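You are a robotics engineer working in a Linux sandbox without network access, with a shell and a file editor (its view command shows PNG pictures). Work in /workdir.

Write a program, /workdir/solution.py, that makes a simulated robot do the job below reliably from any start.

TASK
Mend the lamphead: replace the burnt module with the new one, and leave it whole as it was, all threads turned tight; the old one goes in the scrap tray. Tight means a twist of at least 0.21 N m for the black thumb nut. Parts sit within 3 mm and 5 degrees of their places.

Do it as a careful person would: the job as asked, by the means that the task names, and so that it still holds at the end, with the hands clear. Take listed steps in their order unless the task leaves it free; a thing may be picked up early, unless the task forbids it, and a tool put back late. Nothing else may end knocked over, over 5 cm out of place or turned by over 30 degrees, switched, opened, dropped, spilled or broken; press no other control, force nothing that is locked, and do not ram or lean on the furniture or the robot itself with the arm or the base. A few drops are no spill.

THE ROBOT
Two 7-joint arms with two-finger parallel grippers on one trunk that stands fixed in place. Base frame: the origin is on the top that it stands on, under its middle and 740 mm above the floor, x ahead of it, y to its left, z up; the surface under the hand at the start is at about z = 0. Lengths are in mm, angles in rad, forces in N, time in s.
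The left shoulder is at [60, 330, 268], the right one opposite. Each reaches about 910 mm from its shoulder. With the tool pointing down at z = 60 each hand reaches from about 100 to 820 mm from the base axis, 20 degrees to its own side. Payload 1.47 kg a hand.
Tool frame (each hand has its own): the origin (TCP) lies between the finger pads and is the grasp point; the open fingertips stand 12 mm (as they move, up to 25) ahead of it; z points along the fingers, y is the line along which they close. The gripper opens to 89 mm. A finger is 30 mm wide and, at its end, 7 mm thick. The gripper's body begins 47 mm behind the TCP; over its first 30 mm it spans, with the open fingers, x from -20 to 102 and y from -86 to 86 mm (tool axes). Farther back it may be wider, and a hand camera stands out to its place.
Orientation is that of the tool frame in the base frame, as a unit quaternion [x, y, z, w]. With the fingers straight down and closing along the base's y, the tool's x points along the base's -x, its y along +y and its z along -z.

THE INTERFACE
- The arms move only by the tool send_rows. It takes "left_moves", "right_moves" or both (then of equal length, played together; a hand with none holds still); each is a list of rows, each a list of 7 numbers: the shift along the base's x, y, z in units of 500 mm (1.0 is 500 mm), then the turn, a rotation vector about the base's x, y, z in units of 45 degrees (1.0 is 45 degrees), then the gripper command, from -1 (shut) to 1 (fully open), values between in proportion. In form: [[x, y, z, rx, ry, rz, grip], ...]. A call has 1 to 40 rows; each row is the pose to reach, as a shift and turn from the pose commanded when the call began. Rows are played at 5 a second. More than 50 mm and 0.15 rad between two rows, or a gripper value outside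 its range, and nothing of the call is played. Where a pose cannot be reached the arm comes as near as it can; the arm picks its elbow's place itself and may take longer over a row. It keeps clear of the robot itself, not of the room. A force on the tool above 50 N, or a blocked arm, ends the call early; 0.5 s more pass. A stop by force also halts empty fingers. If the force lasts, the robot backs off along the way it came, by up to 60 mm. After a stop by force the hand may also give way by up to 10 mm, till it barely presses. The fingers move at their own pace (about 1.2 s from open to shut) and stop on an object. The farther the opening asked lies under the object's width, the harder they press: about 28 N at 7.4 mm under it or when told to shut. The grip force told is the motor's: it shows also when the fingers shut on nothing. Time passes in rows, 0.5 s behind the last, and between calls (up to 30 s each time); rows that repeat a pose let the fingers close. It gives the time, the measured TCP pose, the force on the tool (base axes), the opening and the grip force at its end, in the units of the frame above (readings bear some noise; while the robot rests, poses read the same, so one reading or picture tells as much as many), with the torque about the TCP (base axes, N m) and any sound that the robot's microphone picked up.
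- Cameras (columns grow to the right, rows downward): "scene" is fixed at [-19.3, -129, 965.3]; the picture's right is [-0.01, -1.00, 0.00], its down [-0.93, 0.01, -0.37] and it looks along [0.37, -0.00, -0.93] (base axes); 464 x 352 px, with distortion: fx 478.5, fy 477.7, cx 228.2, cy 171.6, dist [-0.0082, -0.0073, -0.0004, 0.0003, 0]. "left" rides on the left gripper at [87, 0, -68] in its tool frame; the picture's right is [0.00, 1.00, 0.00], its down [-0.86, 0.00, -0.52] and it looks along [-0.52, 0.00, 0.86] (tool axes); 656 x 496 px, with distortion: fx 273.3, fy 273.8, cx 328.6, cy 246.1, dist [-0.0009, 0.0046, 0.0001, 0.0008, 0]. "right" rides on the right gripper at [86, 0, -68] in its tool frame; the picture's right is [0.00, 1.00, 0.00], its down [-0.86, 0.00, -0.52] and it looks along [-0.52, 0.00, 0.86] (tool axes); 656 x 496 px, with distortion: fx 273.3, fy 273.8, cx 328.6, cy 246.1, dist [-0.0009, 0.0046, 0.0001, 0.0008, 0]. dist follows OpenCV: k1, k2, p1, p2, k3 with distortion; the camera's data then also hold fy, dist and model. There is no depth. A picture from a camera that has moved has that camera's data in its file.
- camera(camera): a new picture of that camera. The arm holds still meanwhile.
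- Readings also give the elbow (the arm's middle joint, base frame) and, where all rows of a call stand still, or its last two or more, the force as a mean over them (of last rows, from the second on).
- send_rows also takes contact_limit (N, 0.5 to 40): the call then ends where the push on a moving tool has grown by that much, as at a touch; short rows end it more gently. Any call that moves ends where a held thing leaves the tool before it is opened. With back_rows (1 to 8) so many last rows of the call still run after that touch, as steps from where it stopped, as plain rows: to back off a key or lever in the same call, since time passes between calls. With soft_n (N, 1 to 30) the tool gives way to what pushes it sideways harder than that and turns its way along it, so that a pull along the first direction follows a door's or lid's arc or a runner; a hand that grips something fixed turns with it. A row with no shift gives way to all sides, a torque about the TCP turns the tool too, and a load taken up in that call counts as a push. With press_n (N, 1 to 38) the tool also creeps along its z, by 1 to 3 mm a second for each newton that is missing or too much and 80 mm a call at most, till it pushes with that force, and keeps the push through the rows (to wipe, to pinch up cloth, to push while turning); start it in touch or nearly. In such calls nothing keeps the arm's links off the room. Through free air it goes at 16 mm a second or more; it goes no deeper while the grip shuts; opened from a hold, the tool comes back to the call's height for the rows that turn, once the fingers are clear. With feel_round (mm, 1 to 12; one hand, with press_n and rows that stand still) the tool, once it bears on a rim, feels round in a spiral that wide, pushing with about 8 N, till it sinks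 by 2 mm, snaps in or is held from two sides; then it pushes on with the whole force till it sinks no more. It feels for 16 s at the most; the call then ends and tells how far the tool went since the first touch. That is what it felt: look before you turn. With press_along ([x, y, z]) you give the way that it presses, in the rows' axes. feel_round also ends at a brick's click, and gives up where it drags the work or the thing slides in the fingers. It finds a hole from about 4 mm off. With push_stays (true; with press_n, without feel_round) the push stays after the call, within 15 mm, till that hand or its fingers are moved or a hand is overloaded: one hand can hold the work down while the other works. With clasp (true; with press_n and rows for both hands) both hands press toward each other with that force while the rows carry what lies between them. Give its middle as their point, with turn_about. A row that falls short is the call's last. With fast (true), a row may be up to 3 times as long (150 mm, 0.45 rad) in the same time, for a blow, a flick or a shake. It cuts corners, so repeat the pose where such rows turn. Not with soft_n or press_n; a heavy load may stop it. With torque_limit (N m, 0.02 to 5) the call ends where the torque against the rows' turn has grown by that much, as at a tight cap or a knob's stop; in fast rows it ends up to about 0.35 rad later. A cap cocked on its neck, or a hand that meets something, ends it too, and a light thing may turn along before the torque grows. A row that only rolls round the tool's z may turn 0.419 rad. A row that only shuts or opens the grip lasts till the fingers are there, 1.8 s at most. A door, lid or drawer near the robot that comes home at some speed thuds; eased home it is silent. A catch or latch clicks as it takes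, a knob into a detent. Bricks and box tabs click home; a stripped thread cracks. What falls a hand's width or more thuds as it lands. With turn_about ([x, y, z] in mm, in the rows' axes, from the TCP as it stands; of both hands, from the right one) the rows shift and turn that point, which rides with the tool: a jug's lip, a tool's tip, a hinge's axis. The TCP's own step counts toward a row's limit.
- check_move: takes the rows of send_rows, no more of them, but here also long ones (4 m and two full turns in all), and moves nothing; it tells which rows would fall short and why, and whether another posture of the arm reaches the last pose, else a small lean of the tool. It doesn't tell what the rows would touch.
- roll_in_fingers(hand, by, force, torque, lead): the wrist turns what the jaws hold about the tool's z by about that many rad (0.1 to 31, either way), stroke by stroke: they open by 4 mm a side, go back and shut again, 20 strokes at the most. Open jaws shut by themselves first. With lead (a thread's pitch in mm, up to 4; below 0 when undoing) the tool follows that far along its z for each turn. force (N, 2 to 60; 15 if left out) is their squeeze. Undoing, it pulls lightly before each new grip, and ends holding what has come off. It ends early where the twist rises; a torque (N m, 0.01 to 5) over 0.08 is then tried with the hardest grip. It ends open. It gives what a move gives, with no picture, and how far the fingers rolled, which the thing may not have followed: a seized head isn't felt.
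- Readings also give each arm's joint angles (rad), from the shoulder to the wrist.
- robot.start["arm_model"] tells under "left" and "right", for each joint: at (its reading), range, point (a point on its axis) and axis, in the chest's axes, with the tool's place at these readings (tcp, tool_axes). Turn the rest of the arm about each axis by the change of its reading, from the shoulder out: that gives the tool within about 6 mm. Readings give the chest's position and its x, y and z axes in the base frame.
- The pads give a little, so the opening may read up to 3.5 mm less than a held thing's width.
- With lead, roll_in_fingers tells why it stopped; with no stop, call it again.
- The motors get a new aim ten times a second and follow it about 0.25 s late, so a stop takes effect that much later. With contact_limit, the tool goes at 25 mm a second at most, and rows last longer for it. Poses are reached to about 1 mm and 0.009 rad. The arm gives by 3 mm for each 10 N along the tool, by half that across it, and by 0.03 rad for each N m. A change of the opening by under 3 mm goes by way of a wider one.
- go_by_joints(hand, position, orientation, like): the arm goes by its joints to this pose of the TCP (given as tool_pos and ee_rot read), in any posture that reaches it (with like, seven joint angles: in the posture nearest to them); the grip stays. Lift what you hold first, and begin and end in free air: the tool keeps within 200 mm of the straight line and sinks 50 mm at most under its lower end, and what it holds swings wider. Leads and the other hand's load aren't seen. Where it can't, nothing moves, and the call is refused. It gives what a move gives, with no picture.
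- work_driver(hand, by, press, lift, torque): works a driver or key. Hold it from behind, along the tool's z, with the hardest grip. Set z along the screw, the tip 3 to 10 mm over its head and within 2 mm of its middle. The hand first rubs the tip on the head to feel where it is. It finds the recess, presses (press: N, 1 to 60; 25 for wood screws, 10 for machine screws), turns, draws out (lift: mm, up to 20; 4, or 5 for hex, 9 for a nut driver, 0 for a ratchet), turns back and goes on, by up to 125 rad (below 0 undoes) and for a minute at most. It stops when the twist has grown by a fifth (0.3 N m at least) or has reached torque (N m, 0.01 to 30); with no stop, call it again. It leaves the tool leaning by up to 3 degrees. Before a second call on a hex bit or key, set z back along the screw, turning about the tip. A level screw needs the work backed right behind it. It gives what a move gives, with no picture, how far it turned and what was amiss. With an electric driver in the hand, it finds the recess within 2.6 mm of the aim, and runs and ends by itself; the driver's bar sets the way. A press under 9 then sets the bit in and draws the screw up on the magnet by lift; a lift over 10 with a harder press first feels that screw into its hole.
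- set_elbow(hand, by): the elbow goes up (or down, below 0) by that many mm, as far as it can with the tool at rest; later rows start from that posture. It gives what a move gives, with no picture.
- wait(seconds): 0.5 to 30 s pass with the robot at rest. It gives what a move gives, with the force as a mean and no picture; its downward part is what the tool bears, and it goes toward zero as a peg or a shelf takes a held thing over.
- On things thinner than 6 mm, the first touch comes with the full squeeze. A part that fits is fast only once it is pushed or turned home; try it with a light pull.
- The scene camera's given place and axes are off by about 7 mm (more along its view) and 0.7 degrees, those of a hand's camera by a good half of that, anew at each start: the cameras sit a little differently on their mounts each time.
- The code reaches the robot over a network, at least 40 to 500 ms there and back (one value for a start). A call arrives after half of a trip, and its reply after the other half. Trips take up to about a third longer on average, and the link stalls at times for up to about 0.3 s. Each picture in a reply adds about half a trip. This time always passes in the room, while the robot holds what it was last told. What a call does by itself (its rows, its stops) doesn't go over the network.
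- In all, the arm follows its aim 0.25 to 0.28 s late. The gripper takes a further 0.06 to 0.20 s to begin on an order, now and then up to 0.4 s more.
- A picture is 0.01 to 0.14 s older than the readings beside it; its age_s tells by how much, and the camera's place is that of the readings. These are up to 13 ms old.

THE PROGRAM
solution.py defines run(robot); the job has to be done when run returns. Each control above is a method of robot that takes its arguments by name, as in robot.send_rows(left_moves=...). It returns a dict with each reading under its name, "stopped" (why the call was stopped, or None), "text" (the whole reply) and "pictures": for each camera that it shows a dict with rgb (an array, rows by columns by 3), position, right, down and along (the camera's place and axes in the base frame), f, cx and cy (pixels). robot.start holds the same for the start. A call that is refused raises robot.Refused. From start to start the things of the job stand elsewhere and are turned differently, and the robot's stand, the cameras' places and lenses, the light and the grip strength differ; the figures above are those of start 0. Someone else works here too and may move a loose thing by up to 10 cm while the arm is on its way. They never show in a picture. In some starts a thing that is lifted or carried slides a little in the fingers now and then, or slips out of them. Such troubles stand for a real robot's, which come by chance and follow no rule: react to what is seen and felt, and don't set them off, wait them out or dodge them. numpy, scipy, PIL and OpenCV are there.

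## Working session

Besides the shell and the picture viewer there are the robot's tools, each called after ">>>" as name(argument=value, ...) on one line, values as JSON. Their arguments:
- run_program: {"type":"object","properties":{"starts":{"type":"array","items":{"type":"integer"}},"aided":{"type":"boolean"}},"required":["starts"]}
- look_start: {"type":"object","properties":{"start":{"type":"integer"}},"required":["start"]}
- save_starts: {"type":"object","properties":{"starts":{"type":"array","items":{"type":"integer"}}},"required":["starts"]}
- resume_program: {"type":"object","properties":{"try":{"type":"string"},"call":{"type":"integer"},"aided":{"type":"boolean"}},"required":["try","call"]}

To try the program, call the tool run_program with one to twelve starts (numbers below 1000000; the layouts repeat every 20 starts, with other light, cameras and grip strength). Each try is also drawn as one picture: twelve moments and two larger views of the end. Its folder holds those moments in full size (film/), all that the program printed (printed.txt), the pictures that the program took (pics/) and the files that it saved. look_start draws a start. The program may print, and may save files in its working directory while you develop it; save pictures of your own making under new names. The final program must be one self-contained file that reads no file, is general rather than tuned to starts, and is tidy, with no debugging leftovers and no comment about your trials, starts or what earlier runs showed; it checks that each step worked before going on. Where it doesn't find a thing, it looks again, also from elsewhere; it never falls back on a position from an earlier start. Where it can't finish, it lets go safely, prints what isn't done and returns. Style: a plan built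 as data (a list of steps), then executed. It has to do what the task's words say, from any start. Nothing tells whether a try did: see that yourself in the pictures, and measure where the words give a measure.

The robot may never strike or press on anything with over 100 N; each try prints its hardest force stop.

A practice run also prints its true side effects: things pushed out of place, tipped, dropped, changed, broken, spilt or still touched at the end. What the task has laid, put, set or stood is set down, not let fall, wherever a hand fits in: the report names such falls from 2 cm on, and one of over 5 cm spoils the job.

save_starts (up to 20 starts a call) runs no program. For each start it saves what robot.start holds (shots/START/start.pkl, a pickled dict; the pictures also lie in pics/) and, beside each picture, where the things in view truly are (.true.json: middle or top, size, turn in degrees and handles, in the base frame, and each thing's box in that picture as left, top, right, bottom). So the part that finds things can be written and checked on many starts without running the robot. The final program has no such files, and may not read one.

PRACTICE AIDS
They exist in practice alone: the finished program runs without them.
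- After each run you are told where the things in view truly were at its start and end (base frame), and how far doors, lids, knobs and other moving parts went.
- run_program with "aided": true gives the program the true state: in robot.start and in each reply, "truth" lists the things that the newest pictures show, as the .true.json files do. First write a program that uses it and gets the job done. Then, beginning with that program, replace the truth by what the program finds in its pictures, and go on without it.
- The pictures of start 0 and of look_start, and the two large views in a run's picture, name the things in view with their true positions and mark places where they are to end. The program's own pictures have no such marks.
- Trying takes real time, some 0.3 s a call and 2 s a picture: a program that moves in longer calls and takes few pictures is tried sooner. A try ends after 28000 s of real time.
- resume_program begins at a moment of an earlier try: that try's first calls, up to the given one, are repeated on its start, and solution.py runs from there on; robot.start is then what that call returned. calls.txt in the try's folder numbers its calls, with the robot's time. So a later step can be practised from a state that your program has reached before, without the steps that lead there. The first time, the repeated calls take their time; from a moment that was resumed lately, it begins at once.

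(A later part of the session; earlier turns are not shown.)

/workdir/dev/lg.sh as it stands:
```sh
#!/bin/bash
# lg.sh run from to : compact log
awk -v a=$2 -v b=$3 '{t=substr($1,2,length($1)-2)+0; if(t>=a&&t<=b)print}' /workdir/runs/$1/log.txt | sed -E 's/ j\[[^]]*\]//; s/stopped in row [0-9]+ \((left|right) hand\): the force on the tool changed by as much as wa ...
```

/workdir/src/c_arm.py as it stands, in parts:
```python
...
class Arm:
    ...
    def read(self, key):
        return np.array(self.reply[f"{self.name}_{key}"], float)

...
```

```bash
cd /workdir; dev/lg.sh 022_start22 735 835 200 | grep -v "^\[[0-9]*\] search" | cut -c1-190
```

```text
[736] move (365.3,32.2,28.8 y113.3 l-0.1,0.1) -> TOUCH  @(364.9,31,32.8 y113.3 l-0,-0.2) op32.1 F[-0.3, -0.2, 1]
[738] set_fingers 46 -> None  @(364.9,31,32.7 y113.3 l-0,-0.2) op46.3 F[0.3, 0.3, 0.3]
[739] move (364.9,31,84.7 y113.3 l-0,-0.2) -> None  @(363.5,30.7,82.8 y113.3) op46.3 F[-0.8, 0.7, 0.6]
[739] look 30 (363.5,30.7,82.8 y113.3)
[739] over_tray_floor . view30 (364.4,34.4,4.0 y-156.7) -> True 
[739] lies_in_tray . view30 -> True 
[739] ===== set the new module in
[742] move (352.4,-165.6,70.0 y97.9) -> None  @(353,-163.8,73.4 y98.0) op54.5 F[0.3, -0.7, 0.1]
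[744] raise_elbow -> None  @(353,-164.7,74.1 y98.0 l-0,-0.2) op54.5 F[0, 0.9, 0.3]
[744] look 31 (353,-164.7,74.1 y98.0 l-0,-0.2)
[744] refine [view31] white (351.7,-164.3,0.0 y-74.1) . 10 False -> [(352.4,-164.9,-0.0 y-70.8) 1.00] 
[746] move (352.4,-164.9,70.0 y109.2) -> None  @(352.2,-164.9,68.6 y109.0 l0.1,0.2) op54.5 F[-0.2, -0.8, -0.3]
[746] look 32 (352.2,-164.9,68.6 y109.0 l0.1,0.2)
[746] refine [view32] white (419.8,-227.5,0.0 y-62.8) . 10 False -> [(420.2,-226.9,-0.0 y-66.7) 1.00] 
[748] move (420.2,-226.9,70.0 y113.3) -> None  @(422.4,-228.4,70.1 y113.4 l-0,-0.2) op54.5 F[0, 0.5, 0.6]
[749] raise_elbow -> None  @(422.3,-228.2,69.9 y113.4 l-0,-0.2) op54.5 F[0.3, 0.1, -0.9]
[749] look 33 (422.3,-228.2,69.9 y113.4 l-0,-0.2)
[749] refine [view33] white (419.5,-227.5,0.0 y-72.0) . 10 False -> [(420.2,-226.9,-0.0 y-66.7) 1.00] 
[750] move (420.2,-226.9,50.0 y113.3) -> None  @(418.9,-227.3,49.5 y113.4 l-0,-0.2) op54.5 F[0.2, 0.5, 0]
[751] move (420,-227,49.9 y113.3) -> None  @(420,-226.7,49.6 y113.4 l-0,-0.2) op54.5 F[-0.3, 0.4, -0.8]
[753] move (420.2,-226.9,28.0 y113.3) -> None  @(420.3,-226.2,29.3 y113.4 l-0,0.3) op54.5 F[0.1, -0.3, 0.8]
[754] move (420.2,-226.9,28.0 y113.3) -> None  @(421,-226.1,28.2 y113.1 l-0.1,-0.1) op54.5 F[-0.1, -0.1, -0.2]
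[756] set_fingers 0 -> None  @(420,-226.6,28.1 y113.1 l-0.1,-0.1) op31.9 F[0, -0.6, -0.4]
[756] look 34 (420,-226.6,28.1 y113.1 l-0.1,-0.1)
[756] refine [view34] metal (420.2,-226.9,-0.0 y113.1) . -> [(420.3,-227.2,0.0 y113.1) 1.00] 
[756] check_hold . -> True  hold(-0.7,-0,-28.1 y-180.0 l-0.1,-0.1)
[757] move (420,-226.6,40.1 y113.1 l-0.1,-0.1) -> None  @(419.7,-226,39.9 y113.1 l-0.1,-0.1) op31.9 F[-0.5, -0.3, -0.5]
[765] move (249.9,56.8,104.1 y90.1 l-0.1,-0.1) -> None  @(250.4,55.5,102.4 y90.1 l0.2,-0.0) op31.9 F[0.3, 0, -1]
[765] look 35 (250.4,55.5,102.4 y90.1 l0.2,-0.0)
[765] refine [view35] metal (250.3,54.8,74.3 y90.1 l0.3,0.1) . -> [(250.4,54.8,80.9 y90.1 l0.3,0.1) 0.48] 
[765] refine [view35] metal (250.3,54.8,64.3 y90.1 l0.3,0.1) . -> [(250.4,54.8,73.7 y90.1 l0.3,0.1) 0.48] 
[765] check_hold . -> True  hold(-0.7,-0,-21.5 y-180.0 l-0.1,-0.1)
[766] move (249.9,56.7,82.5 y90.1 l-0.1,-0.1) -> None  @(249.7,56,82.9 y90.2 l-0.3,-0.2) op31.9 F[0, -0.7, -0.6]
[767] move (249.8,56.6,82.5 y90.1 l-0.1,-0.1) -> None  @(250,57.6,82.7 y90.1 l0.2,-0.0) op31.9 F[0.7, -0.3, -1]
[768] move (249.9,56.9,82.5 y90.1 l-0,-0.1) -> None  @(250.1,56.3,82.4 y90.1 l-0.3,-0.2) op31.9 F[0, -0.1, -0.2]
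[769] move (249.9,56.6,82.4 y90.1 l-0.2,-0.1) -> None  @(249.5,57.5,82.1 y90.1 l-0.3,-0.2) op31.9 F[0.1, 0.9, -0.2]
[770] move (249.8,57,82.4 y90.1 l-0.2,-0.1) -> None  @(250,56.5,83.0 y90.1 l0.2,-0.0) op31.9 F[0, -0.9, -0.7]
[772] move (249.9,56.7,63.5 y90.1 l-0.1,-0.1) -> TOUCH  @(249.7,56.9,73.9 y90.1 l0.2,-0.0) op31.9 F[0.6, 0.4, 0.2]
[772] !!!!! set the new module in the new module does not go down into its nest
[772] ===== free the hands
[775] move (249.7,56.9,135.5 y90.1 l0.2,-0.0) -> None  @(249.4,56.3,135.2 y90.1 l0.2,-0.0) op31.9 F[0.2, 0.1, -1.2]
[779] move (140,80.7,61.1 y90.0 l-0.1,-0.1) -> None  @(139.7,81,62.2 y89.8 l-0.2,0.1) op31.9 F[0.3, -1.6, -1.3]
[782] move (140,80.7,23.5 y90.0 l-0.1,-0.1) -> TOUCH  @(141.6,81.3,28.4 y89.8 l-0.2,0.1) op31.9 F[0.1, -1.1, 0.4]
[783] set_fingers 46 -> None  @(141.5,81.3,28.4 y89.8 l-0.2,0.1) op46.2 F[0.7, -0.4, -0.1]
[784] move (141.5,81.3,80.4 y89.8 l-0.2,0.1) -> None  @(141.6,83.4,80.8 y89.8 l-0.2,0.1) op46.2 F[-1.6, 0.2, -0.2]
[784] look 36 (141.6,83.4,80.8 y89.8 l-0.2,0.1)
[784] refine [view36] white (141.1,80,0.0 y-82.2) . 10 False -> [(141.5,80.8,0.0 y-90.1) 1.00] 
[784] ===== set the new module in
[786] move (141.5,80.8,70.0 y89.9) -> None  @(140.2,80.3,69.6 y89.9 l-0.1,-0.4) op54.4 F[0.6, 0.2, 0]
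[786] look 37 (140.2,80.3,69.6 y89.9 l-0.1,-0.4)
[786] refine [view37] white (140.9,80.2,0.0 y-82.1) . 10 False -> [(141.6,80.9,-0.0 y-89.9) 1.00] 
[788] move (141.6,80.9,50.0 y90.1) -> None  @(141.5,80.3,49.2 y90.4 l0.2,0.3) op54.4 F[-0.6, -0.7, 0.4]
[790] move (141.6,80.9,28.0 y90.1) -> None  @(142.6,81.1,27.6 y90.1 l0.1,0.1) op54.4 F[0.3, 0.5, 1.1]
[792] set_fingers 0 -> None  @(142.6,81.2,27.6 y90.1 l0.1,0.1) op32.2 F[-0.2, 0.4, 0]
[792] look 38 (142.6,81.2,27.6 y90.1 l0.1,0.1)
[792] refine [view38] metal (142.6,80.9,-0.0 y90.1) . -> [(142.6,80.8,0.0 y90.1) 1.00] 
[792] check_hold . -> True  hold(-0.4,0,-27.6 y180.0 l0.1,0.1)
[793] move (142.6,81.2,39.6 y90.1 l0.1,0.1) -> None  @(142.2,80.7,40.5 y90.1 l0.1,0.1) op32.2 F[0.4, -0.3, -1.1]
[796] move (249.9,56.5,103.6 y90.1 l0.1,0.1) -> None  @(250.9,57.9,103.8 y90.1 l0.1,0.1) op32.2 F[0, 0.2, -2]
[796] look 39 (250.9,57.9,103.8 y90.1 l0.1,0.1)
[796] refine [view39] metal (250.9,57.5,76.2 y90.1) . -> [(250.9,57.5,75.5 y90.1) 0.64] 
[796] refine [view39] metal (250.9,57.5,66.2 y90.1) . -> [(250.9,57.5,75.5 y90.1) 0.64] 
[796] check_hold . -> True  hold(-0.4,-0,-28.3 y-180.0 l0.1,0.1)
[797] move (249.9,56.5,89.3 y90.1 l0.1,0.1) -> None  @(249.4,54.7,89.8 y90.1 l0.1,0.1) op32.2 F[0.1, 0.5, -1]
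[798] move (249.8,56.1,89.4 y90.1 l0.1,0.1) -> None  @(250.3,56,88.6 y90.1 l0.1,0.1) op32.2 F[0.8, 0, -1.1]
[799] move (250,56.4,89.1 y90.1 l0.1,0.1) -> None  @(249.2,55.7,89.4 y90.1 l0.1,0.1) op32.2 F[-0.5, -0.5, -0.5]
[800] move (249.7,56.3,89.3 y90.1 l0.1,0.1) -> None  @(248.8,56.7,89.3 y90.1 l0.1,0.1) op32.2 F[-0.7, -1.1, -0.2]
[801] move (249.6,56.6,89.3 y90.1 l0.1,0.1) -> None  @(250,57.1,89.3 y90.1 l0.1,0.1) op32.2 F[0.9, 0.3, -0.6]
[802] move (250,56.7,89.3 y90.1 l0.1,0.1) -> None  @(250.2,56.2,89.9 y90.1 l0.1,0.1) op32.2 F[0.4, -0.3, 0]
[804] move (249.9,56.5,70.3 y90.1 l0.1,0.1) -> TOUCH  @(249.8,56.4,73.6 y90.0 l0.1,0.1) op32.2 F[0.5, -0.3, 0.7]
[805] set_fingers 46 -> None  @(250.3,56.9,73.6 y90.1 l0.1,0.1) op46.4 F[-0.7, -0.9, -1.1]
[808] move (250.3,56.9,108.6 y90.1 l0.1,0.1) -> None  @(249.4,57.1,108.8 y90.0 l0.1,0.1) op46.4 F[-0.1, -0.4, -0.4]
[808] look 40 (249.4,57.1,108.8 y90.0 l0.1,0.1)
[808] refine [view40] white (249.9,56.1,45.0 y-89.9) . 10 False -> [(249.9,56.4,45.0 y-89.8) 0.94] 
[808] ===== put the reflector back
[812] move (363,278.3,180.0 y132.9) -> None  @(362.6,277.8,180.5 y132.8 l-0.4,-0.3) op46.4 F[0.2, 0.3, 0.1]
[812] look 41 (362.6,277.8,180.5 y132.8 l-0.4,-0.3)
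[812] refine [view41] dark (380.1,183.4,0.0 y150.1) . 10 False -> [(379.4,182.7,-0.0 y150.1) 1.00] 
[812] refine [view41] dark (378.1,337.7,0.0 y180.0) . 10 False -> [(377.4,338.7,-0.0 y180.0) 1.00] 
[812] check_rest . -> True 
[820] move (260.5,-120.3,66.2 y29.2) -> None  @(260.7,-120.4,65.2 y29.4 l0.2,-0.1) op66.6 F[-0.6, -0.1, -0.4]
[820] look 42 (260.7,-120.4,65.2 y29.4 l0.2,-0.1)
[820] refine [view42] metal (259.9,-120.8,0.0 y-150.5) . 10 False -> [(260.2,-120.1,-0.0 y-150.9) 1.00] 
[822] move (260.2,-120.1,46.2 y29.1) -> None  @(262.1,-121,46.9 y28.9 l0.2,-0.1) op66.6 F[-0.4, 0.4, -0.6]
[823] move (260.6,-120.3,46.3 y29.1) -> None  @(260.4,-120,46.9 y28.9 l0.1,-0.1) op66.6 F[-1, 0.4, 0.1]
[825] move (260.2,-120.1,24.2 y29.1) -> None  @(259,-120.3,23.3 y29.4 l-0.2,0.5) op66.6 F[-0.2, 0.4, -0.8]
[827] set_fingers 0 -> None  @(259.1,-120.3,24.0 y29.5 l-0.2,0.5) op44.0 F[-0.7, 0.5, 0.8]
[827] look 43 (259.1,-120.3,24.0 y29.5 l-0.2,0.5)
[827] refine [view43] metal (260.1,-119.9,-0.0 y29.5) . -> [(259.9,-120,0.5 y29.5 l0,0.3) 1.00] 
[827] check_hold . -> True  hold(1.1,-0,-23.5 y180.0 l-0.2,0.2)
[828] move (259.1,-120.3,36.0 y29.5 l-0.2,0.5) -> None  @(259.4,-118.5,35.4 y29.5 l-0.2,0.5) op44.0 F[0.3, -0.3, -1.7]
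[835] move (379.9,259,61.5 y90.0 l-0.2,0.2) -> None  @(380.5,259.9,61.1 y89.7 l-0.3,-0.0) op44.0 F[1.2, 0.4, -2.2]
[835] look 44 (380.5,259.9,61.1 y89.7 l-0.3,-0.0)
[835] refine [view44] metal (380.6,261,37.6 y89.7 l-0.1,-0.2) . -> [(380.7,261.1,34.3 y89.7 l-0.1,0.5) 0.97] 
[835] refine [view44] metal (380.6,261,27.6 y89.7 l-0.1,-0.2) . -> [(380.7,261.1,34.2 y89.7 l-0.1,0.5) 0.97] 
[835] check_hold . -> True  hold(1.2,-0,-26.8 y180.0 l-0.2,-0.5)
```

View /workdir/runs/022_start22/film.png

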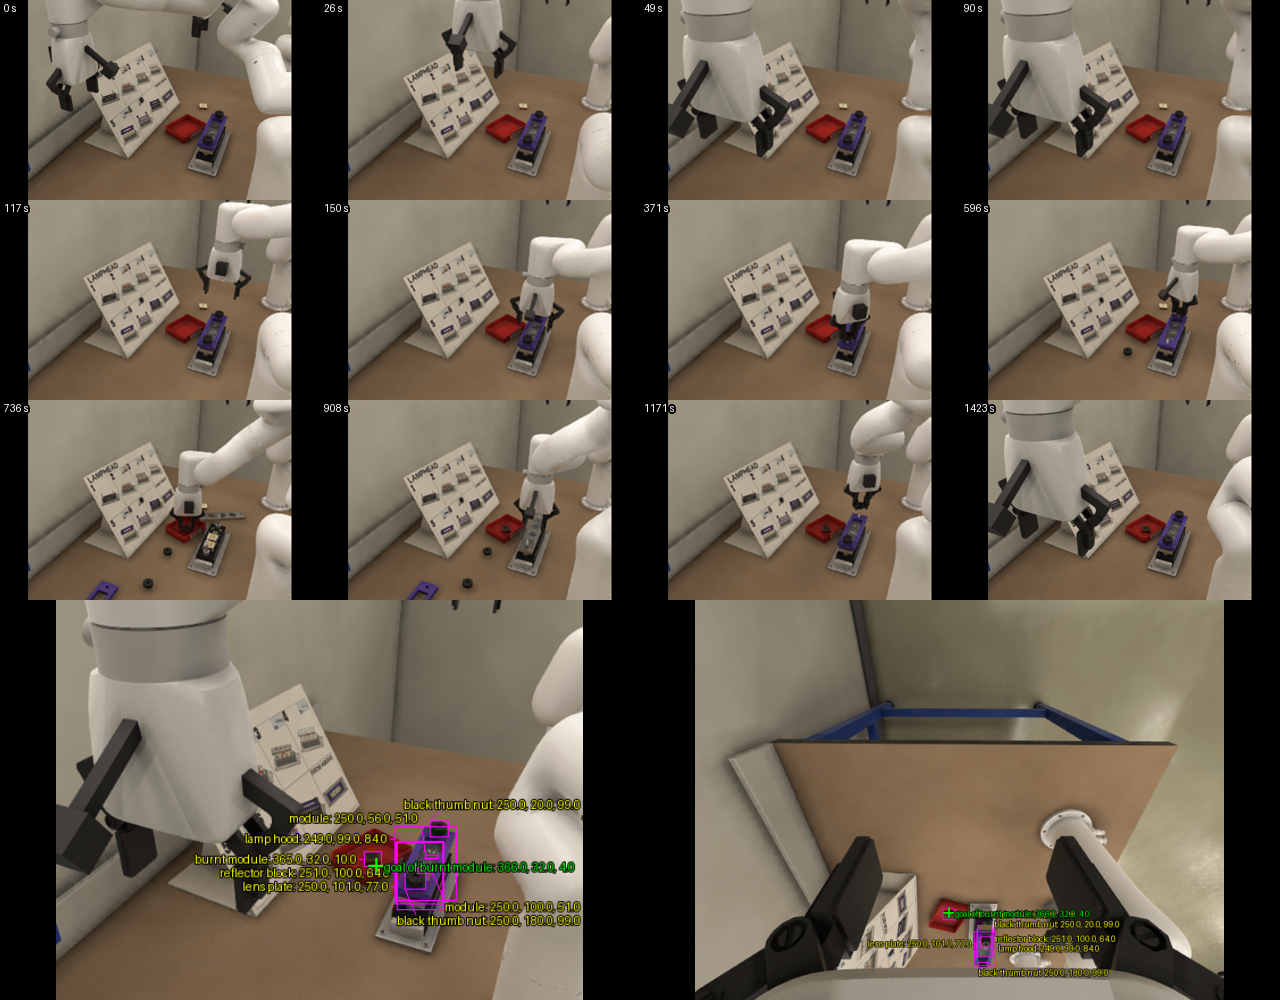

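```bash
cd /workdir; cat dev/t11.py; for s in 25 28; do grep -B22 -A1 "!!!!!" runs/022_start$s/log.txt | grep "look\|refine\|check_hold\|!!!!\|TOUCH\|set_fing" | sed -E 's/ j\[[^]]*\]//' | cut -c1-170; echo; done
```

```text
import sys
__name__='x'
exec(open('/workdir/dev/t10.py').read())
exec("def lv"+open('/workdir/dev/vt.py').read().split("def lv")[1])
exec("def draw"+open('/workdir/dev/vt.py').read().split("def draw")[1].split("def lv")[0])
def P(p): return f"({p[0,3]:.1f},{p[1,3]:.1f},{p[2,3]:.1f} y{np.degrees(yaw_of(p)):.1f})"
[711] refine [view31] white (258.7,-400.3,0.0 y-87.3 l0.0,0.0) . 10 False -> [(259.7,-399.6,0.0 y-82.0 l-0.0,0.0) 1.00] 
[717] set_fingers right 0 -> None  @(259.7,-399.1,26.8 y-172.0 l0.5,0.1) op32.0 F[-0.2, -0.6, -0.4]
[717] look right 32 (259.7,-399.1,26.8 y-172.0 l0.5,0.1)
[717] refine [view32] metal (259.6,-399.3,-0.0 y-172.0 l0.0,-0.0) . -> [(260.1,-399.3,0.0 y-172.0 l0.0,-0.0) 1.00] 
[717] check_hold . right -> True  hold(-0.3,0.0,-26.8 y90.0 l-0.1,0.5)
[725] look right 33 (199.1,-195.9,104.0 y-90.5 l0.3,0.3)
[725] refine [view33] metal (199.3,-195.4,77.2 y-90.5 l-0.1,0.2) . -> [(199.3,-195.4,77.0 y-90.5 l-0.1,0.2) 1.00] 
[725] refine [view33] metal (199.3,-195.4,67.2 y-90.5 l-0.1,0.2) . -> [(199.3,-195.5,77.0 y-90.5 l-0.1,0.2) 1.00] 
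[725] check_hold . right -> True  hold(-0.4,-0.0,-27.0 y90.0 l-0.1,0.5)
[742] !!!!! set the new module in the new module does not go down into its nest

[750] set_fingers right 46 -> None  @(319.8,122.8,33.5 y-132.4 l0.4,0.3) op46.7 F[-0.3, -0.1, -0.2]
[751] look right 30 (319.8,122.6,85.6 y-132.4 l0.4,0.3)
[756] look right 31 (295.4,-99.0,70.3 y-172.3 l0.1,0.1)
[756] refine [view31] white (296.7,-100.3,0.0 y-47.6 l0.0,0.0) . 10 False -> [(296.7,-100.7,0.0 y-52.8 l-0.0,-0.0) 1.00] 
[759] look right 32 (297.2,-100.7,70.0 y-142.7 l-0.1,-0.1)
[759] refine [view32] white (296.1,-101.3,0.0 y-58.1 l0.0,0.0) . 10 False -> [(296.7,-100.8,-0.0 y-52.9 l-0.0,-0.0) 1.00] 
[767] set_fingers right 0 -> None  @(297.0,-101.3,28.6 y-142.9 l-0.0,0.3) op0.0 F[0.0, 0.6, -0.6]
[769] set_fingers right 48 -> None  @(297.0,-101.4,28.5 y-142.9 l-0.0,0.3) op47.9 F[-0.3, 0.8, -0.3]
[769] !!!!! set the new module in the fingers shut to 0 mm, not on the new module
[819] set_fingers right 0 -> None  @(308.9,-172.0,26.5 y-142.7 l0.3,0.3) op32.0 F[-0.4, -0.2, -1.6]
[819] look right 38 (308.9,-172.0,26.5 y-142.7 l0.3,0.3)
[819] refine [view38] metal (309.1,-172.0,0.0 y-142.7 l0.0,-0.0) . -> [(309.7,-171.6,0.0 y-142.7 l0.0,-0.0) 1.00] 
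[819] check_hold . right -> True  hold(-0.7,0.0,-26.5 y90.0 l-0.3,0.3)
[825] look right 39 (200.0,-195.4,102.2 y-90.4 l0.1,0.2)
[825] refine [view39] metal (200.0,-194.6,75.7 y-90.4 l-0.2,-0.0) . -> [(200.0,-194.5,75.5 y-90.4 l-0.2,-0.0) 1.00] 
[825] refine [view39] metal (200.0,-194.6,65.7 y-90.4 l-0.2,-0.0) . -> [(200.1,-194.5,75.5 y-90.4 l-0.2,-0.0) 1.00] 
[825] check_hold . right -> True  hold(-0.8,-0.0,-26.7 y90.0 l-0.3,0.3)
[854] !!!!! set the new module in the new module does not go down into its nest
```

```bash
cd /workdir; dev/lg.sh 022_start25 725 790 170 | grep -v "search\|refine" ; echo; dev/lg.sh 022_start28 752 900 170 | grep -v "search\|refine"
```

```text
[725] move (199.8,-194.4,103.0 y-90.0 l0.5,0.1) -> None  @(199.1,-195.9,104.0 y-90.5 l0.3,0.3) op32.0 F[0.4, -0.4, -0.8]
[725] look 33 (199.1,-195.9,104.0 y-90.5 l0.3,0.3)
[725] check_hold . -> True  hold(-0.4,-0,-27.0 y90.0 l-0.1,0.5)
[727] move (199.8,-194.4,88.0 y-90.0 l0.5,0.1) -> None  @(200.5,-194.1,87.7 y-89.7 l0.3,-0.0) op32.0 F[-0.8, 0.6, -0.4]
[728] move (199.9,-194.3,87.9 y-90.0 l0.4,0.1) -> None  @(199.7,-193.4,87.6 y-89.7 l0.3,-0.0) op32.0 F[0.8, -0.9, -0.5]
[729] move (199.8,-194.2,87.9 y-90.0 l0.4,0.1) -> None  @(200.1,-195.1,87.4 y-90.3 l0.4,0.1) op32.0 F[-0.1, 0.2, -0.3]
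[730] move (199.9,-194.6,87.8 y-90.1 l0.4,0.1) -> None  @(199.7,-193.5,88.1 y-90.2 l0.4,0.1) op32.0 F[0.6, -0.3, -0.1]
[731] move (199.8,-194.1,88.0 y-90.1 l0.4,0.1) -> None  @(199.8,-195,88.1 y-90.3 l0.4,0.1) op32.0 F[0.1, -0.6, -0.2]
[732] move (199.8,-194.6,88.0 y-90.2 l0.4,0.1) -> None  @(199.3,-194,88.8 y-90.0 l0.7,0.1) op32.0 F[0.3, -0.3, -0.9]
[735] move (199.8,-194.4,69.0 y-90.0 l0.5,0.1) -> TOUCH  @(200.5,-194.5,74.0 y-90.0 l0.7,0.1) op32.0 F[0.3, -0.2, 0.4]
[742] move (200.5,-194.5,74.0 y-90.0 l0.7,0.1) -> stopped in row 2 (right hand): it sank and bears again, or is held from two sides; the commanded pose is now the measure
[742] !!!!! set the new module in the new module does not go down into its nest
[742] ===== free the hands
[746] move (198.7,-193.7,141.0 y-91.1 l1.3,0.2) -> None  @(198.1,-194,141.0 y-91.1 l1.4,0.1) op32.0 F[1.1, 0.2, -0.2]
[749] move (299.8,-100.4,63.0 y-90.0 l0.5,0.1) -> None  @(301,-100.6,63.2 y-90.3 l0.7,0.1) op32.0 F[-0.3, -0.5, -0.6]
[752] raise_elbow -> None  @(301.4,-100.6,62.9 y-90.3 l0.2,0.3) op32.0 F[0, -0.1, -1.3]
[755] move (299.8,-100.4,23.5 y-90.0 l0.5,0.1) -> TOUCH  @(299,-99.7,26.9 y-89.7 l0.6,0.1) op32.0 F[0, -0.8, 0.1]
[757] set_fingers 46 -> None  @(299,-99.7,26.9 y-89.7 l0.6,0.1) op46.3 F[0.1, 0.5, 0.6]
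[758] move (299,-99.7,78.9 y-89.7 l0.6,0.1) -> None  @(300.1,-100.3,79.6 y-89.7 l0.7,0.1) op46.3 F[-0.1, 0.3, 0.2]
[758] look 34 (300.1,-100.3,79.6 y-89.7 l0.7,0.1)
[758] ===== set the new module in
[760] move (299,-99.6,70.0 y-89.5) -> None  @(299.1,-99.9,70.1 y-89.7) op54.4 F[0.2, -0.1, 0]
[760] look 35 (299.1,-99.9,70.1 y-89.7)
[761] move (298.9,-99.7,50.0 y-89.5) -> None  @(297.7,-99.1,49.5 y-89.2 l-0.1,-0.1) op54.4 F[0.5, -0.3, -0.6]
[762] move (298.7,-99.6,49.9 y-89.4) -> None  @(298.8,-99.6,49.8 y-89.7 l-0.2,0.0) op54.4 F[0.3, -0.7, 0.5]
[764] move (298.9,-99.7,28.0 y-89.5) -> None  @(298.7,-99.9,27.0 y-89.2 l0.1,0.2) op54.4 F[-0.7, 0.8, 0.7]
[766] set_fingers 0 -> None  @(298.8,-99.9,27.2 y-89.2 l0.1,0.2) op32.0 F[0.4, -0.8, 0.7]
[766] look 36 (298.8,-99.9,27.2 y-89.2 l0.1,0.2)
[766] check_hold . -> True  hold(0.1,0,-27.2 y90.0 l-0.2,0.1)
[768] move (298.8,-99.9,39.2 y-89.2 l0.1,0.2) -> None  @(298.5,-100.1,38.9 y-89.2 l0.2,0.3) op32.0 F[0, 0.1, -1]
[771] move (200,-194.1,103.4 y-90.0 l0.1,0.2) -> None  @(199.1,-193.3,104.0 y-90.2 l-0.1,-0.1) op32.0 F[-0.3, -0.4, 0.2]
[771] look 37 (199.1,-193.3,104.0 y-90.2 l-0.1,-0.1)
[771] check_hold . -> True  hold(0,-0,-28.7 y90.0 l-0.2,0.1)
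[772] move (200,-194.1,89.7 y-90.0 l0.1,0.2) -> None  @(200.2,-194.1,89.8 y-90.2 l0.2,0.4) op32.0 F[-0.1, 0.3, 0.5]
[775] move (200,-194.1,70.7 y-90.0 l0.1,0.2) -> TOUCH  @(200.7,-193.8,75.5 y-89.8 l0,0.3) op32.0 F[-1.4, 0.8, 0.9]
[780] move (200.7,-193.8,75.5 y-89.8 l0,0.3) -> stopped in row 2 (right hand): it sank and bears again, or is held from two sides; the commanded pose is now the measured 
[781] set_fingers 46 -> None  @(199.7,-193.6,73.9 y-89.7 l0.6,-0.0) op46.4 F[-0.4, 0.2, 0.3]
[784] move (199.7,-193.6,108.9 y-89.7 l0.6,-0.0) -> None  @(199.8,-193.3,108.4 y-89.7 l0.6,-0.0) op46.4 F[0.2, -0.1, 0.5]
[784] look 38 (199.8,-193.3,108.4 y-89.7 l0.6,-0.0)
[784] ===== put the reflector back

[756] move (295.4,-99.6,70.0 y-172.1) -> None  @(295.4,-99,70.3 y-172.3 l0.1,0.1) op54.4 F[0.3, 0.8, 0.1]
[756] look 31 (295.4,-99,70.3 y-172.3 l0.1,0.1)
[759] move (296.7,-100.7,70.0 y-142.8) -> None  @(297.2,-100.7,70.0 y-142.7 l-0.1,-0.1) op54.4 F[0.2, -0.3, -0.4]
[759] look 32 (297.2,-100.7,70.0 y-142.7 l-0.1,-0.1)
[761] move (296.7,-100.8,50.0 y-142.9) -> None  @(295.6,-100.5,49.1 y-142.7 l-0.2,-0.2) op54.4 F[0.1, 0.3, -0.1]
[762] move (296.5,-100.7,49.8 y-142.8) -> None  @(296.2,-101,50.0 y-143.2 l0.4,0.0) op54.4 F[-0.1, 0.3, 0.1]
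[765] move (296.7,-100.8,28.0 y-142.9) -> None  @(297,-101.3,28.5 y-142.9 l-0,0.3) op54.4 F[0.1, -0.4, 0.8]
[767] set_fingers 0 -> None  @(297,-101.3,28.6 y-142.9 l-0,0.3) op0.0 F[0, 0.6, -0.6]
[769] set_fingers 48 -> None  @(297,-101.4,28.5 y-142.9 l-0,0.3) op47.9 F[-0.3, 0.8, -0.3]
[769] !!!!! set the new module in the fingers shut to 0 mm, not on the new module
[769] ===== free the hands
[772] move (297,-101.4,53.5 y-142.9 l-0,0.3) -> None  @(297.6,-100.9,52.6 y-142.9 l-0,0.3) op47.9 F[-1, 0.9, 0.2]
[772] ===== set the new module in
[778] move (280.2,-82,170.0 y131.3) -> None  @(279.7,-82.2,171.0 y131.5 l-0.4,-0.0) op88.5 F[0.3, 0.1, -0.2]
[778] look 33 (279.7,-82.2,171.0 y131.5 l-0.4,-0.0)
[787] move (324.2,-190.5,150.0 y-50.0) -> None  @(324.5,-191,150.5 y-50.1 l0,-0.1) op88.5 F[0.4, -0.1, 0.5]
[787] look 34 (324.5,-191,150.5 y-50.1 l0,-0.1)
[795] move (285.8,-182.7,150.0 y-153.1) -> None  @(286.1,-182.6,149.4 y-153.2 l0.2,0.1) op88.5 F[-0.6, 0.2, 0.4]
[795] look 35 (286.1,-182.6,149.4 y-153.2 l0.2,0.1)
[802] move (295.5,-149.8,150.0 y120.4) -> None  @(294.6,-149.5,150.1 y120.5 l-0.1,0.1) op88.5 F[-0.5, -0.5, 0.7]
[802] look 36 (294.6,-149.5,150.1 y120.5 l-0.1,0.1)
[802] measure . new module [view34 view35 view36] (308.1,-171.4,0.0 y-58.2) -> True (308.4,-171.3,0.0 y-52.6)white
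[810] move (308.4,-171.3,70.0 y-142.6) -> None  @(309.7,-171.1,69.9 y-142.9 l0,-0.3) op54.5 F[-0.6, -0.5, 0.8]
[810] look 37 (309.7,-171.1,69.9 y-142.9 l0,-0.3)
[812] move (308.4,-171.1,50.0 y-142.7) -> None  @(306.5,-171.6,50.4 y-142.7 l-0.2,0.2) op54.5 F[1, -0.5, 0.4]
[813] move (308,-171.2,50.1 y-142.7) -> None  @(308.8,-170.2,49.5 y-142.7 l-0.2,0.2) op54.5 F[0.5, -0.4, 0.5]
[815] move (308.5,-171,49.9 y-142.7) -> None  @(308.2,-171.2,50.6 y-142.7 l-0.1,-0.2) op54.5 F[0.1, -0.3, -0.6]
[817] move (308.4,-171.1,28.0 y-142.7) -> None  @(308.8,-172,26.4 y-142.7 l0.2,0.2) op54.5 F[0.5, -0.3, 0]
[819] set_fingers 0 -> None  @(308.9,-172,26.5 y-142.7 l0.3,0.3) op32.0 F[-0.4, -0.2, -1.6]
[819] look 38 (308.9,-172,26.5 y-142.7 l0.3,0.3)
[819] check_hold . -> True  hold(-0.7,0,-26.5 y90.0 l-0.3,0.3)
[821] move (308.9,-172,38.5 y-142.7 l0.3,0.3) -> None  @(308.6,-171.6,39.3 y-142.7 l0.3,0.3) op32.0 F[-0.4, 0.3, -0.1]
[825] move (199.8,-194.7,102.5 y-90.0 l0.3,0.3) -> None  @(200,-195.4,102.2 y-90.4 l0.1,0.2) op32.0 F[0.7, -0.4, -0.5]
[825] look 39 (200,-195.4,102.2 y-90.4 l0.1,0.2)
[825] check_hold . -> True  hold(-0.8,-0,-26.7 y90.0 l-0.3,0.3)
[827] move (199.8,-194.8,87.7 y-90.0 l0.3,0.3) -> None  @(200.7,-194.1,87.3 y-89.8 l0.5,-0.0) op32.0 F[-0.3, -0.3, -0.8]
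[828] move (200,-194.6,87.6 y-90.0 l0.4,0.2) -> None  @(200.1,-195.2,87.9 y-89.8 l0.1,0.4) op32.0 F[-0.2, 0.5, -0.9]
[829] move (199.8,-194.9,87.7 y-90.0 l0.3,0.3) -> None  @(199.2,-194.6,87.6 y-89.8 l0.5,-0.0) op32.0 F[0.4, -0.3, -1.2]
[830] move (199.6,-194.7,87.7 y-90.0 l0.4,0.2) -> None  @(200.3,-195.2,87.4 y-90.4 l0.2,0.4) op32.0 F[0.5, 0.3, -1]
[832] move (199.9,-194.9,87.6 y-90.2 l0.3,0.3) -> None  @(199.1,-194.6,87.3 y-89.8 l0.6,0.1) op32.0 F[0.4, -0.6, -1.1]
[833] move (199.5,-194.7,87.5 y-90.0 l0.4,0.2) -> None  @(199.6,-194.3,88.2 y-89.9 l0.2,0.4) op32.0 F[-1.5, 0.8, 0]
[837] move (199.8,-194.8,68.7 y-90.0 l0.3,0.3) -> TOUCH  @(200.3,-194.8,73.9 y-90.2 l0.2,0.0) op32.0 F[-0.9, 0.7, 0.6]
[854] move (200.3,-194.8,73.9 y-90.2 l0.2,0.0) -> None  @(197.4,-193.4,75.5 y-88.2 l0.6,0.4) op32.0 F[-2.9, -0.3, 9.5]
[854] !!!!! set the new module in the new module does not go down into its nest
[854] ===== free the hands
[858] move (197.4,-193.4,140.7 y-88.2 l0.6,0.4) -> None  @(198,-194.7,137.2 y-88.2 l0.9,0.1) op32.0 F[1, 0.2, -1.3]
[862] move (359.8,-120.9,62.7 y-90.0 l0.3,0.3) -> None  @(358.1,-121.5,62.4 y-89.8 l0.2,-0.0) op32.0 F[-0.1, 0.1, -1.2]
[865] raise_elbow -> None  @(357.5,-121.9,62.7 y-89.8 l0.2,-0.0) op32.0 F[-1.1, 0.6, -0.2]
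[866] move (359.8,-120.9,62.7 y-90.0 l0.3,0.3) -> None  @(360.1,-119.9,62.7 y-90.3 l0.4,0.4) op32.0 F[0.4, -0.6, 0]
[870] move (359.8,-120.9,23.5 y-90.0 l0.3,0.3) -> TOUCH  @(360.7,-121.6,26.5 y-89.8 l0.2,0.4) op32.0 F[-0.6, 0.2, 0.6]
[872] set_fingers 46 -> None  @(360.7,-121.6,26.4 y-89.8 l0.2,0.4) op46.3 F[-0.3, 0.1, 0.8]
[873] move (360.7,-121.6,78.4 y-89.8 l0.2,0.4) -> None  @(360.2,-120.6,77.9 y-89.8 l0.4,0.4) op46.3 F[0.3, -0.3, 0]
[873] look 40 (360.2,-120.6,77.9 y-89.8 l0.4,0.4)
[873] ===== set the new module in
[876] move (360.4,-121.2,70.0 y-89.8) -> None  @(361.3,-122,71.4 y-89.8 l-0,-0.2) op54.5 F[0.6, 0.4, 0.3]
[876] look 41 (361.3,-122,71.4 y-89.8 l-0,-0.2)
[878] move (360.6,-121.1,50.0 y-89.8) -> None  @(359.4,-120.4,49.5 y-89.8 l-0,-0.2) op54.5 F[0.7, -0.1, -0.5]
[879] move (360.4,-121,49.9 y-89.8) -> None  @(361.1,-121.7,50.3 y-89.8) op54.5 F[0.3, 0.1, -0.2]
[881] move (360.6,-121.1,28.0 y-89.8) -> None  @(360.3,-121.2,27.5 y-89.8 l-0,-0.2) op54.5 F[-0.6, 0.1, -0.6]
[883] set_fingers 0 -> None  @(360.3,-121.2,27.6 y-89.8) op32.1 F[0, -0.2, -0.1]
[883] look 42 (360.3,-121.2,27.6 y-89.8)
[883] check_hold . -> True  hold(-0.4,-0,-27.6 y90.0)
[885] move (360.3,-121.2,39.6 y-89.8) -> None  @(360,-121.7,39.0 y-89.8) op32.1 F[0.2, -0.4, -0.2]
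[890] move (199.9,-194.3,103.6 y-90.0) -> None  @(200.5,-193.3,103.9 y-89.7 l-0.2,0.2) op32.1 F[-0.3, 0.1, -0.4]
[892] raise_elbow -> None  @(200.7,-193.3,103.9 y-89.8 l-0.2,0.2) op32.1 F[0.2, -1.3, -0.7]
[892] look 43 (200.7,-193.3,103.9 y-89.8 l-0.2,0.2)
[892] check_hold . -> True  hold(-0.4,-0,-27.9 y90.0)
[893] move (199.9,-194.3,88.9 y-90.0) -> None  @(198.5,-195.3,87.7 y-90.2 l0.2,0.0) op32.1 F[-0.4, 0.1, 0.2]
[895] move (199.6,-194.5,88.6 y-90.1) -> None  @(200.8,-194.6,89.5 y-90.2 l0.2,0.1) op32.1 F[-0.2, -0.3, -0.9]
[896] move (200.1,-194.4,89.0 y-90.1) -> None  @(199.8,-194.1,88.5 y-89.9 l-0.1,-0.1) op32.1 F[1.1, -0.4, -0.5]
[898] move (199.9,-194.3,69.9 y-90.0) -> TOUCH  @(200,-193.9,73.9 y-89.9 l-0.2,0.0) op32.1 F[0, -0.3, 0.5]
[900] set_fingers 46 -> None  @(200,-194,73.9 y-89.9 l-0.2,0.0) op46.6 F[-0.4, -0.4, 0.8]
```

```bash
cd /workdir; dev/lg.sh 022_start23 840 960 170 | grep -v "search\|refine" | head -50; cat > /tmp/v1.py <<'EOF'
exec(open('/workdir/dev/t11.py').read())
import inspect
print(open('/workdir/dev/vt.py').read().split("def draw")[1][:1800])
EOF
python3 /tmp/v1.py
```

```text
[844] move (165.8,33.8,180.0 y-165.6) -> None  @(165.9,33.3,179.8 y-165.6 l-0.2,0.1) op64.1 F[-0.1, -0.7, 0.3]
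[844] look 49 (165.9,33.3,179.8 y-165.6 l-0.2,0.1)
[844] check_rest . -> True 
[849] move (380.3,320.2,64.5 y-89.7) -> None  @(380,319.5,63.9 y-90.0 l0.1,-0.1) op77.9 F[0.3, 0.3, 0.3]
[849] look 50 (380,319.5,63.9 y-90.0 l0.1,-0.1)
[851] move (380.3,320.5,44.5 y-89.7) -> None  @(380,320.1,45.3 y-89.5 l0.1,-0.1) op77.9 F[-0.3, -0.1, 0]
[853] move (380.3,320.5,22.5 y-89.7) -> None  @(381,321.7,22.4 y-89.5 l0.1,-0.1) op77.9 F[0.1, -0.2, -0.2]
[855] set_fingers 0 -> None  @(381.1,321.6,22.5 y-89.8 l0.1,-0.1) op55.9 F[-1.4, -0.4, 2.4]
[855] look 51 (381.1,321.6,22.5 y-89.8 l0.1,-0.1)
[855] check_hold . -> True  hold(1.3,-0,-22.8 y0.0 l-0.1,0.1)
[856] move (381.1,321.6,34.5 y-89.8 l0.1,-0.1) -> None  @(381,321.5,35.1 y-89.8 l0.1,-0.1) op55.9 F[-1, -0.3, -0.7]
[859] move (180,41.3,60.8 y-90.0 l0.1,-0.1) -> TROUBLE  @(291.4,259.3,125.7 y-89.7 l0.5,-0.0) op0.0 F[-0.1, 0.2, 0.5]
[859] !!!!! put the hood back the hood slipped out of the fingers
[859]    slip at (291.4,259.3,125.7 y-89.7 l0.5,-0.0) 0.0 stopped in row 11 (hand): the held thing left the tool; the commanded pose is now the measured one []
[859]    lost hood (291.6,258,102.9 y-89.7 l0.4,0.1)
[859] ===== free the hands
[861] set_fingers 46 -> None  @(290.8,260,125.0 y-89.7 l0.4,-0.1) op45.9 F[0.3, 0, 0.7]
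[864] move (290.8,260,150.0 y-89.7 l0.4,-0.1) -> None  @(290.7,259.9,149.8 y-89.7 l0.4,-0.1) op45.9 F[1.1, 0.5, 0.9]
[864] ===== put the hood back
[871] move (294.8,259.7,170.0 y157.0) -> None  @(294.9,259.8,169.7 y157.2 l0.2,0.4) op88.8 F[-0.4, -0.5, -0.3]
[871] look 52 (294.9,259.8,169.7 y157.2 l0.2,0.4)
[877] move (330.7,302.9,150.0 y76.9) -> None  @(331.3,302.8,151.1 y76.8 l-0.2,-0.0) op88.8 F[0, 0, 0]
[877] look 53 (331.3,302.8,151.1 y76.8 l-0.2,-0.0)
[888] move (323.5,253.6,150.0 y-93.6) -> None  @(322.9,253.7,148.6 y-93.7 l-0,0.2) op88.8 F[0.6, -0.2, -0.1]
[888] look 54 (322.9,253.7,148.6 y-93.7 l-0,0.2)
[895] move (301.1,285.8,150.0 y163.3) -> None  @(301.1,285.7,150.6 y163.4 l0.1,-0.1) op88.8 F[0.3, -0.4, 0]
[895] look 55 (301.1,285.7,150.6 y163.4 l0.1,-0.1)
[895] measure . hood [view53 view54 view55] (317.6,280,0.0 y-89.6) -> True (317.8,279.6,0.0 y-89.7)purple
[901] move (182.3,63.8,180.0 y108.0) -> None  @(182.5,64.7,180.3 y108.0 l0.2,-0.1) op88.8 F[-0.9, 0.1, 0.2]
[901] look 56 (182.5,64.7,180.3 y108.0 l0.2,-0.1)
[901] check_rest . -> True 
[906] move (317.8,279.6,64.5 y90.3) -> None  @(318.5,279.5,64.8 y90.3 l-0.1,-0.1) op78.1 F[0.7, -1.1, 0.2]
[906] look 57 (318.5,279.5,64.8 y90.3 l-0.1,-0.1)
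[907] move (317.8,279.5,44.5 y90.3) -> None  @(317,279.9,43.9 y90.3 l-0,-0.2) op78.1 F[0.3, 1.2, 0.2]
[909] move (317.8,279.5,22.5 y90.3) -> None  @(317.9,279,22.9 y90.4 l-0.3,0.2) op78.1 F[-0.8, 0.2, -0.2]
[911] set_fingers 0 -> None  @(317.8,278.9,22.4 y90.4 l-0.3,0.2) op56.0 F[-0.2, -0.7, 0.5]
[911] look 58 (317.8,278.9,22.4 y90.4 l-0.3,0.2)
[911] check_hold . -> True  hold(1,0.1,-22.7 y180.0 l-0.3,0.2)
[913] move (317.8,278.9,34.4 y90.4 l-0.3,0.2) -> None  @(317.9,278.2,34.7 y90.4 l-0.3,0.2) op56.0 F[0, -0.2, -0.1]
[920] move (179.9,39.1,60.7 y90.0 l-0.3,0.2) -> None  @(179.6,40,60.7 y89.8 l-0.1,0.2) op56.0 F[-0.4, 0.3, 0.2]
[920] look 59 (179.6,40,60.7 y89.8 l-0.1,0.2)
[920] check_hold . -> True  hold(1,0.1,-22.6 y180.0 l-0.3,0.2)
[921] move (179.9,39.1,52.6 y90.0 l-0.3,0.2) -> None  @(180.6,38.8,52.2 y89.8 l-0.1,0.2) op56.0 F[-0.9, -0.9, -0.7]
[923] move (179.9,39.1,35.6 y90.0 l-0.3,0.2) -> TOUCH  @(180.2,37.1,40.3 y90.3 l-0.6,0.1) op56.0 F[-0.3, 0, 0.2]
[924] set_fingers 70 -> None  @(180.2,37.1,40.3 y90.3 l-0.5,0.2) op70.0 F[0.4, 0, 0.3]
[926] move (180.2,37.1,30.5 y90.3) -> None  @(179.8,37.2,30.2 y90.3 l-0.2,-0.2) op70.0 F[-0.3, -0.3, 0.5]
[928] set_fingers 0 -> None  @(180,37.1,30.5 y90.3 l-0.1,-0.2) op55.6 F[0, 0.6, 0.8]
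[928] look 60 (180,37.1,30.5 y90.3 l-0.1,-0.2)
[928] check_hold . -> True  hold(0.7,0.1,-12.8 y-180.0 l-0.2,-0.2)
[929] move (180,37.1,45.5 y90.3 l-0.1,-0.2) -> None  @(180,37.6,45.0 y90.3 l-0.1,-0.1) op55.6 F[-0.7, -0.2, -0.6]
(v,shape=None,pose=None,mask=True):
    im=v.rgb.astype(np.uint8)[:,:,::-1].copy()
    if mask: im[cv2.morphologyEx(v.clear,cv2.MORPH_GRADIENT,np.ones((2,2)))>0]=(0,255,255)
    if shape is not None:
        P,f,a,c=edges(v,shape,pose,3)
        for q in v.project(carry(pose,shape.outline()[0])): cv2.circle(im,tuple(int(k) for k in q.round()),0,(0,0,255))
        for q in f: cv2.circle(im,tuple(int(k) for k in q.round()),1,(0,255,0))
    return im
def mont(ims,cols,sc=1,out='/workdir/dev/m.png'):
    ims=[cv2.resize(i,None,fx=sc,fy=sc,interpolation=cv2.INTER_AREA) for i in ims]
    while len(ims)%cols: ims.append(ims[0]*0)
    cv2.imwrite(out,np.vstack([np.hstack(ims[i:i+cols]) for i in range(0,len(ims),cols)]))
def lv(run,n):
    d=pickle.load(open(f'/workdir/runs/{run}/v{n:03d}.pkl','rb'))
    p=dict(d['picture']);p['rgb']=cv2.imdecode(p['rgb'],1)
    c=Camera(**d['camera']);v=View(c,p,d['hand'] if 'hand' in d else camera_pose(p)@inv(c.seat),d['opening']);v.d=d;v.n=n;return v
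def crop(im,v,point,half=90,sc=3):
    c=v.project(np.array(point,float)).round().astype(int)
    im=cv2.copyMakeBorder(im,half,half,half,half,cv2.BORDER_CONSTANT)
    return cv2.resize(im[c[1]:c[1]+2*half,c[0]:c[0]+2*half],None,fx=sc,fy=sc,interpolation=cv2.INTER_CUBIC)
def grey(v,name): return cv2.cvtColor((np.clip(v.measure(name)*0.7+0.2,0,1)*255).astype(np.uint8),cv2.COLOR_GRAY2BGR)
```

```bash
cd /workdir; cat dev/t10.py
```

```text
import pickle,sys,time,json,glob
exec(open('/workdir/final.py').read())
B=pickle.load(open('/workdir/dev/bare.pkl','rb'))
class R:
    class Refused(Exception): pass
    def __init__(s,start): s.start=start
class FA(Arm):
    def can_follow(s,p): return True
    def go(s,*w,**k):
        s.p=w[-1]; s.path+= [x for x in w] if s.load else []
        if s.load: s.load.pose=s.p@s.hold
    pose=property(lambda s:s.p)
    opening=56
    elbow_sags=False
    def read(s,k): return np.r_[np.zeros(6),-s.side*s.winding(s.p)]
def setup(s):
    bare,lf,sc=B[s]
    st=pickle.load(open(f'/workdir/shots/{s}/start.pkl','rb'))
    T=json.load(open(glob.glob(f'/workdir/shots/{s}/pics/*scene.true.json')[0]));T=T if isinstance(T,list) else T['things']
    j=Job(R(st));b=j.bench
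    for a in j.arms: a.__class__=FA;a.p=a.parking;a.path=[]
    g=lambda n,f=lambda t:True:[frame(*t['centre'][:2],0,np.radians(t['yaw'])) for t in T if n in t['name'] and f(t)][0]
    b.set_lamp(frame(*g('hood')[:2,3],0,-PI/2));j.things['scrap tray'].pose=g('tray');j.things['new module'].pose=g('module',lambda t:t['centre'][2]<20)
    back = GROUND[bare.mean(1) > 0.2, 0, 0].max(initial=600)
    b.fixtures=[(frame(back+500),WALL),(lf,LEAFLET)];b.bare=bare|(b.heights(GROUND,30)>0)
    j.main,j.helper=sorted(j.arms,key=lambda a:apart(a.shoulder,b.lamp)+0.1*apart(a.shoulder,j.things['new module'].pose))
    return j,b,j.main
if __name__=='__main__':
  ims=[]
  for s in B:
    j,b,a=setup(s)
    paths=[];t0=time.time();j.choose_rest()
    for n in ('first nut','second nut','hood','lens plate','reflector'):
        t=j.things[n];sh=t.shape
        h=a.handy([t.pose@frame(z=sh.grip-UNDERCUT*sh.is_plate,yaw=k) for k in sh.turns()])[0]
        a.p=h;a.take_up(t);a.go(raised(h,112-t.pose[2,3]));a.path=[]
        if sh is NUT:
            hands = a.handy([b.rest_for(t) @ frame(yaw=turn) @ inv(a.hold) for turn in NUT.turns()])
            hands = [hand for hand in hands if b.is_clear(hand, NUT.width + 24, [t])][:4]
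        else: hands=b.spots(a,a)
        sp=j.reach(a,hands,'x',20)@a.hold
        paths.append([p@a.hold for p in a.path]);t.pose=sp;t.place='table';a.load=None
    H=b.heights(GROUND,0);im=np.full(H.shape+(3,),230,np.uint8);im[~b.bare|(off_robot(GROUND)<0)]=80;im[H>0]=(160,120,60);im[H>28]=(60,60,160)
    im=cv2.resize(im,None,fx=2,fy=2,interpolation=0)
    for P in paths:
        for p in P: cv2.circle(im,(int((p[1,3]+800)/2.5),int(p[0,3]/2.5)),1,(0,160,0) if p[2,3]<45 else (0,0,0) if p[2,3]<130 else (255,0,255),-1)
    im=np.ascontiguousarray(im[:270,30:560][::-1,::-1]);cv2.putText(im,f"{s} {a.name} {time.time()-t0:.0f}s",(3,20),0,0.6,(0,160,0),2)
    ims.append(cv2.copyMakeBorder(im,1,1,1,1,0,value=(0,255,255)))
  cv2.imwrite('/workdir/dev/m.png',np.vstack([np.hstack(ims[i:i+3]) for i in range(0,12,3)]))
```

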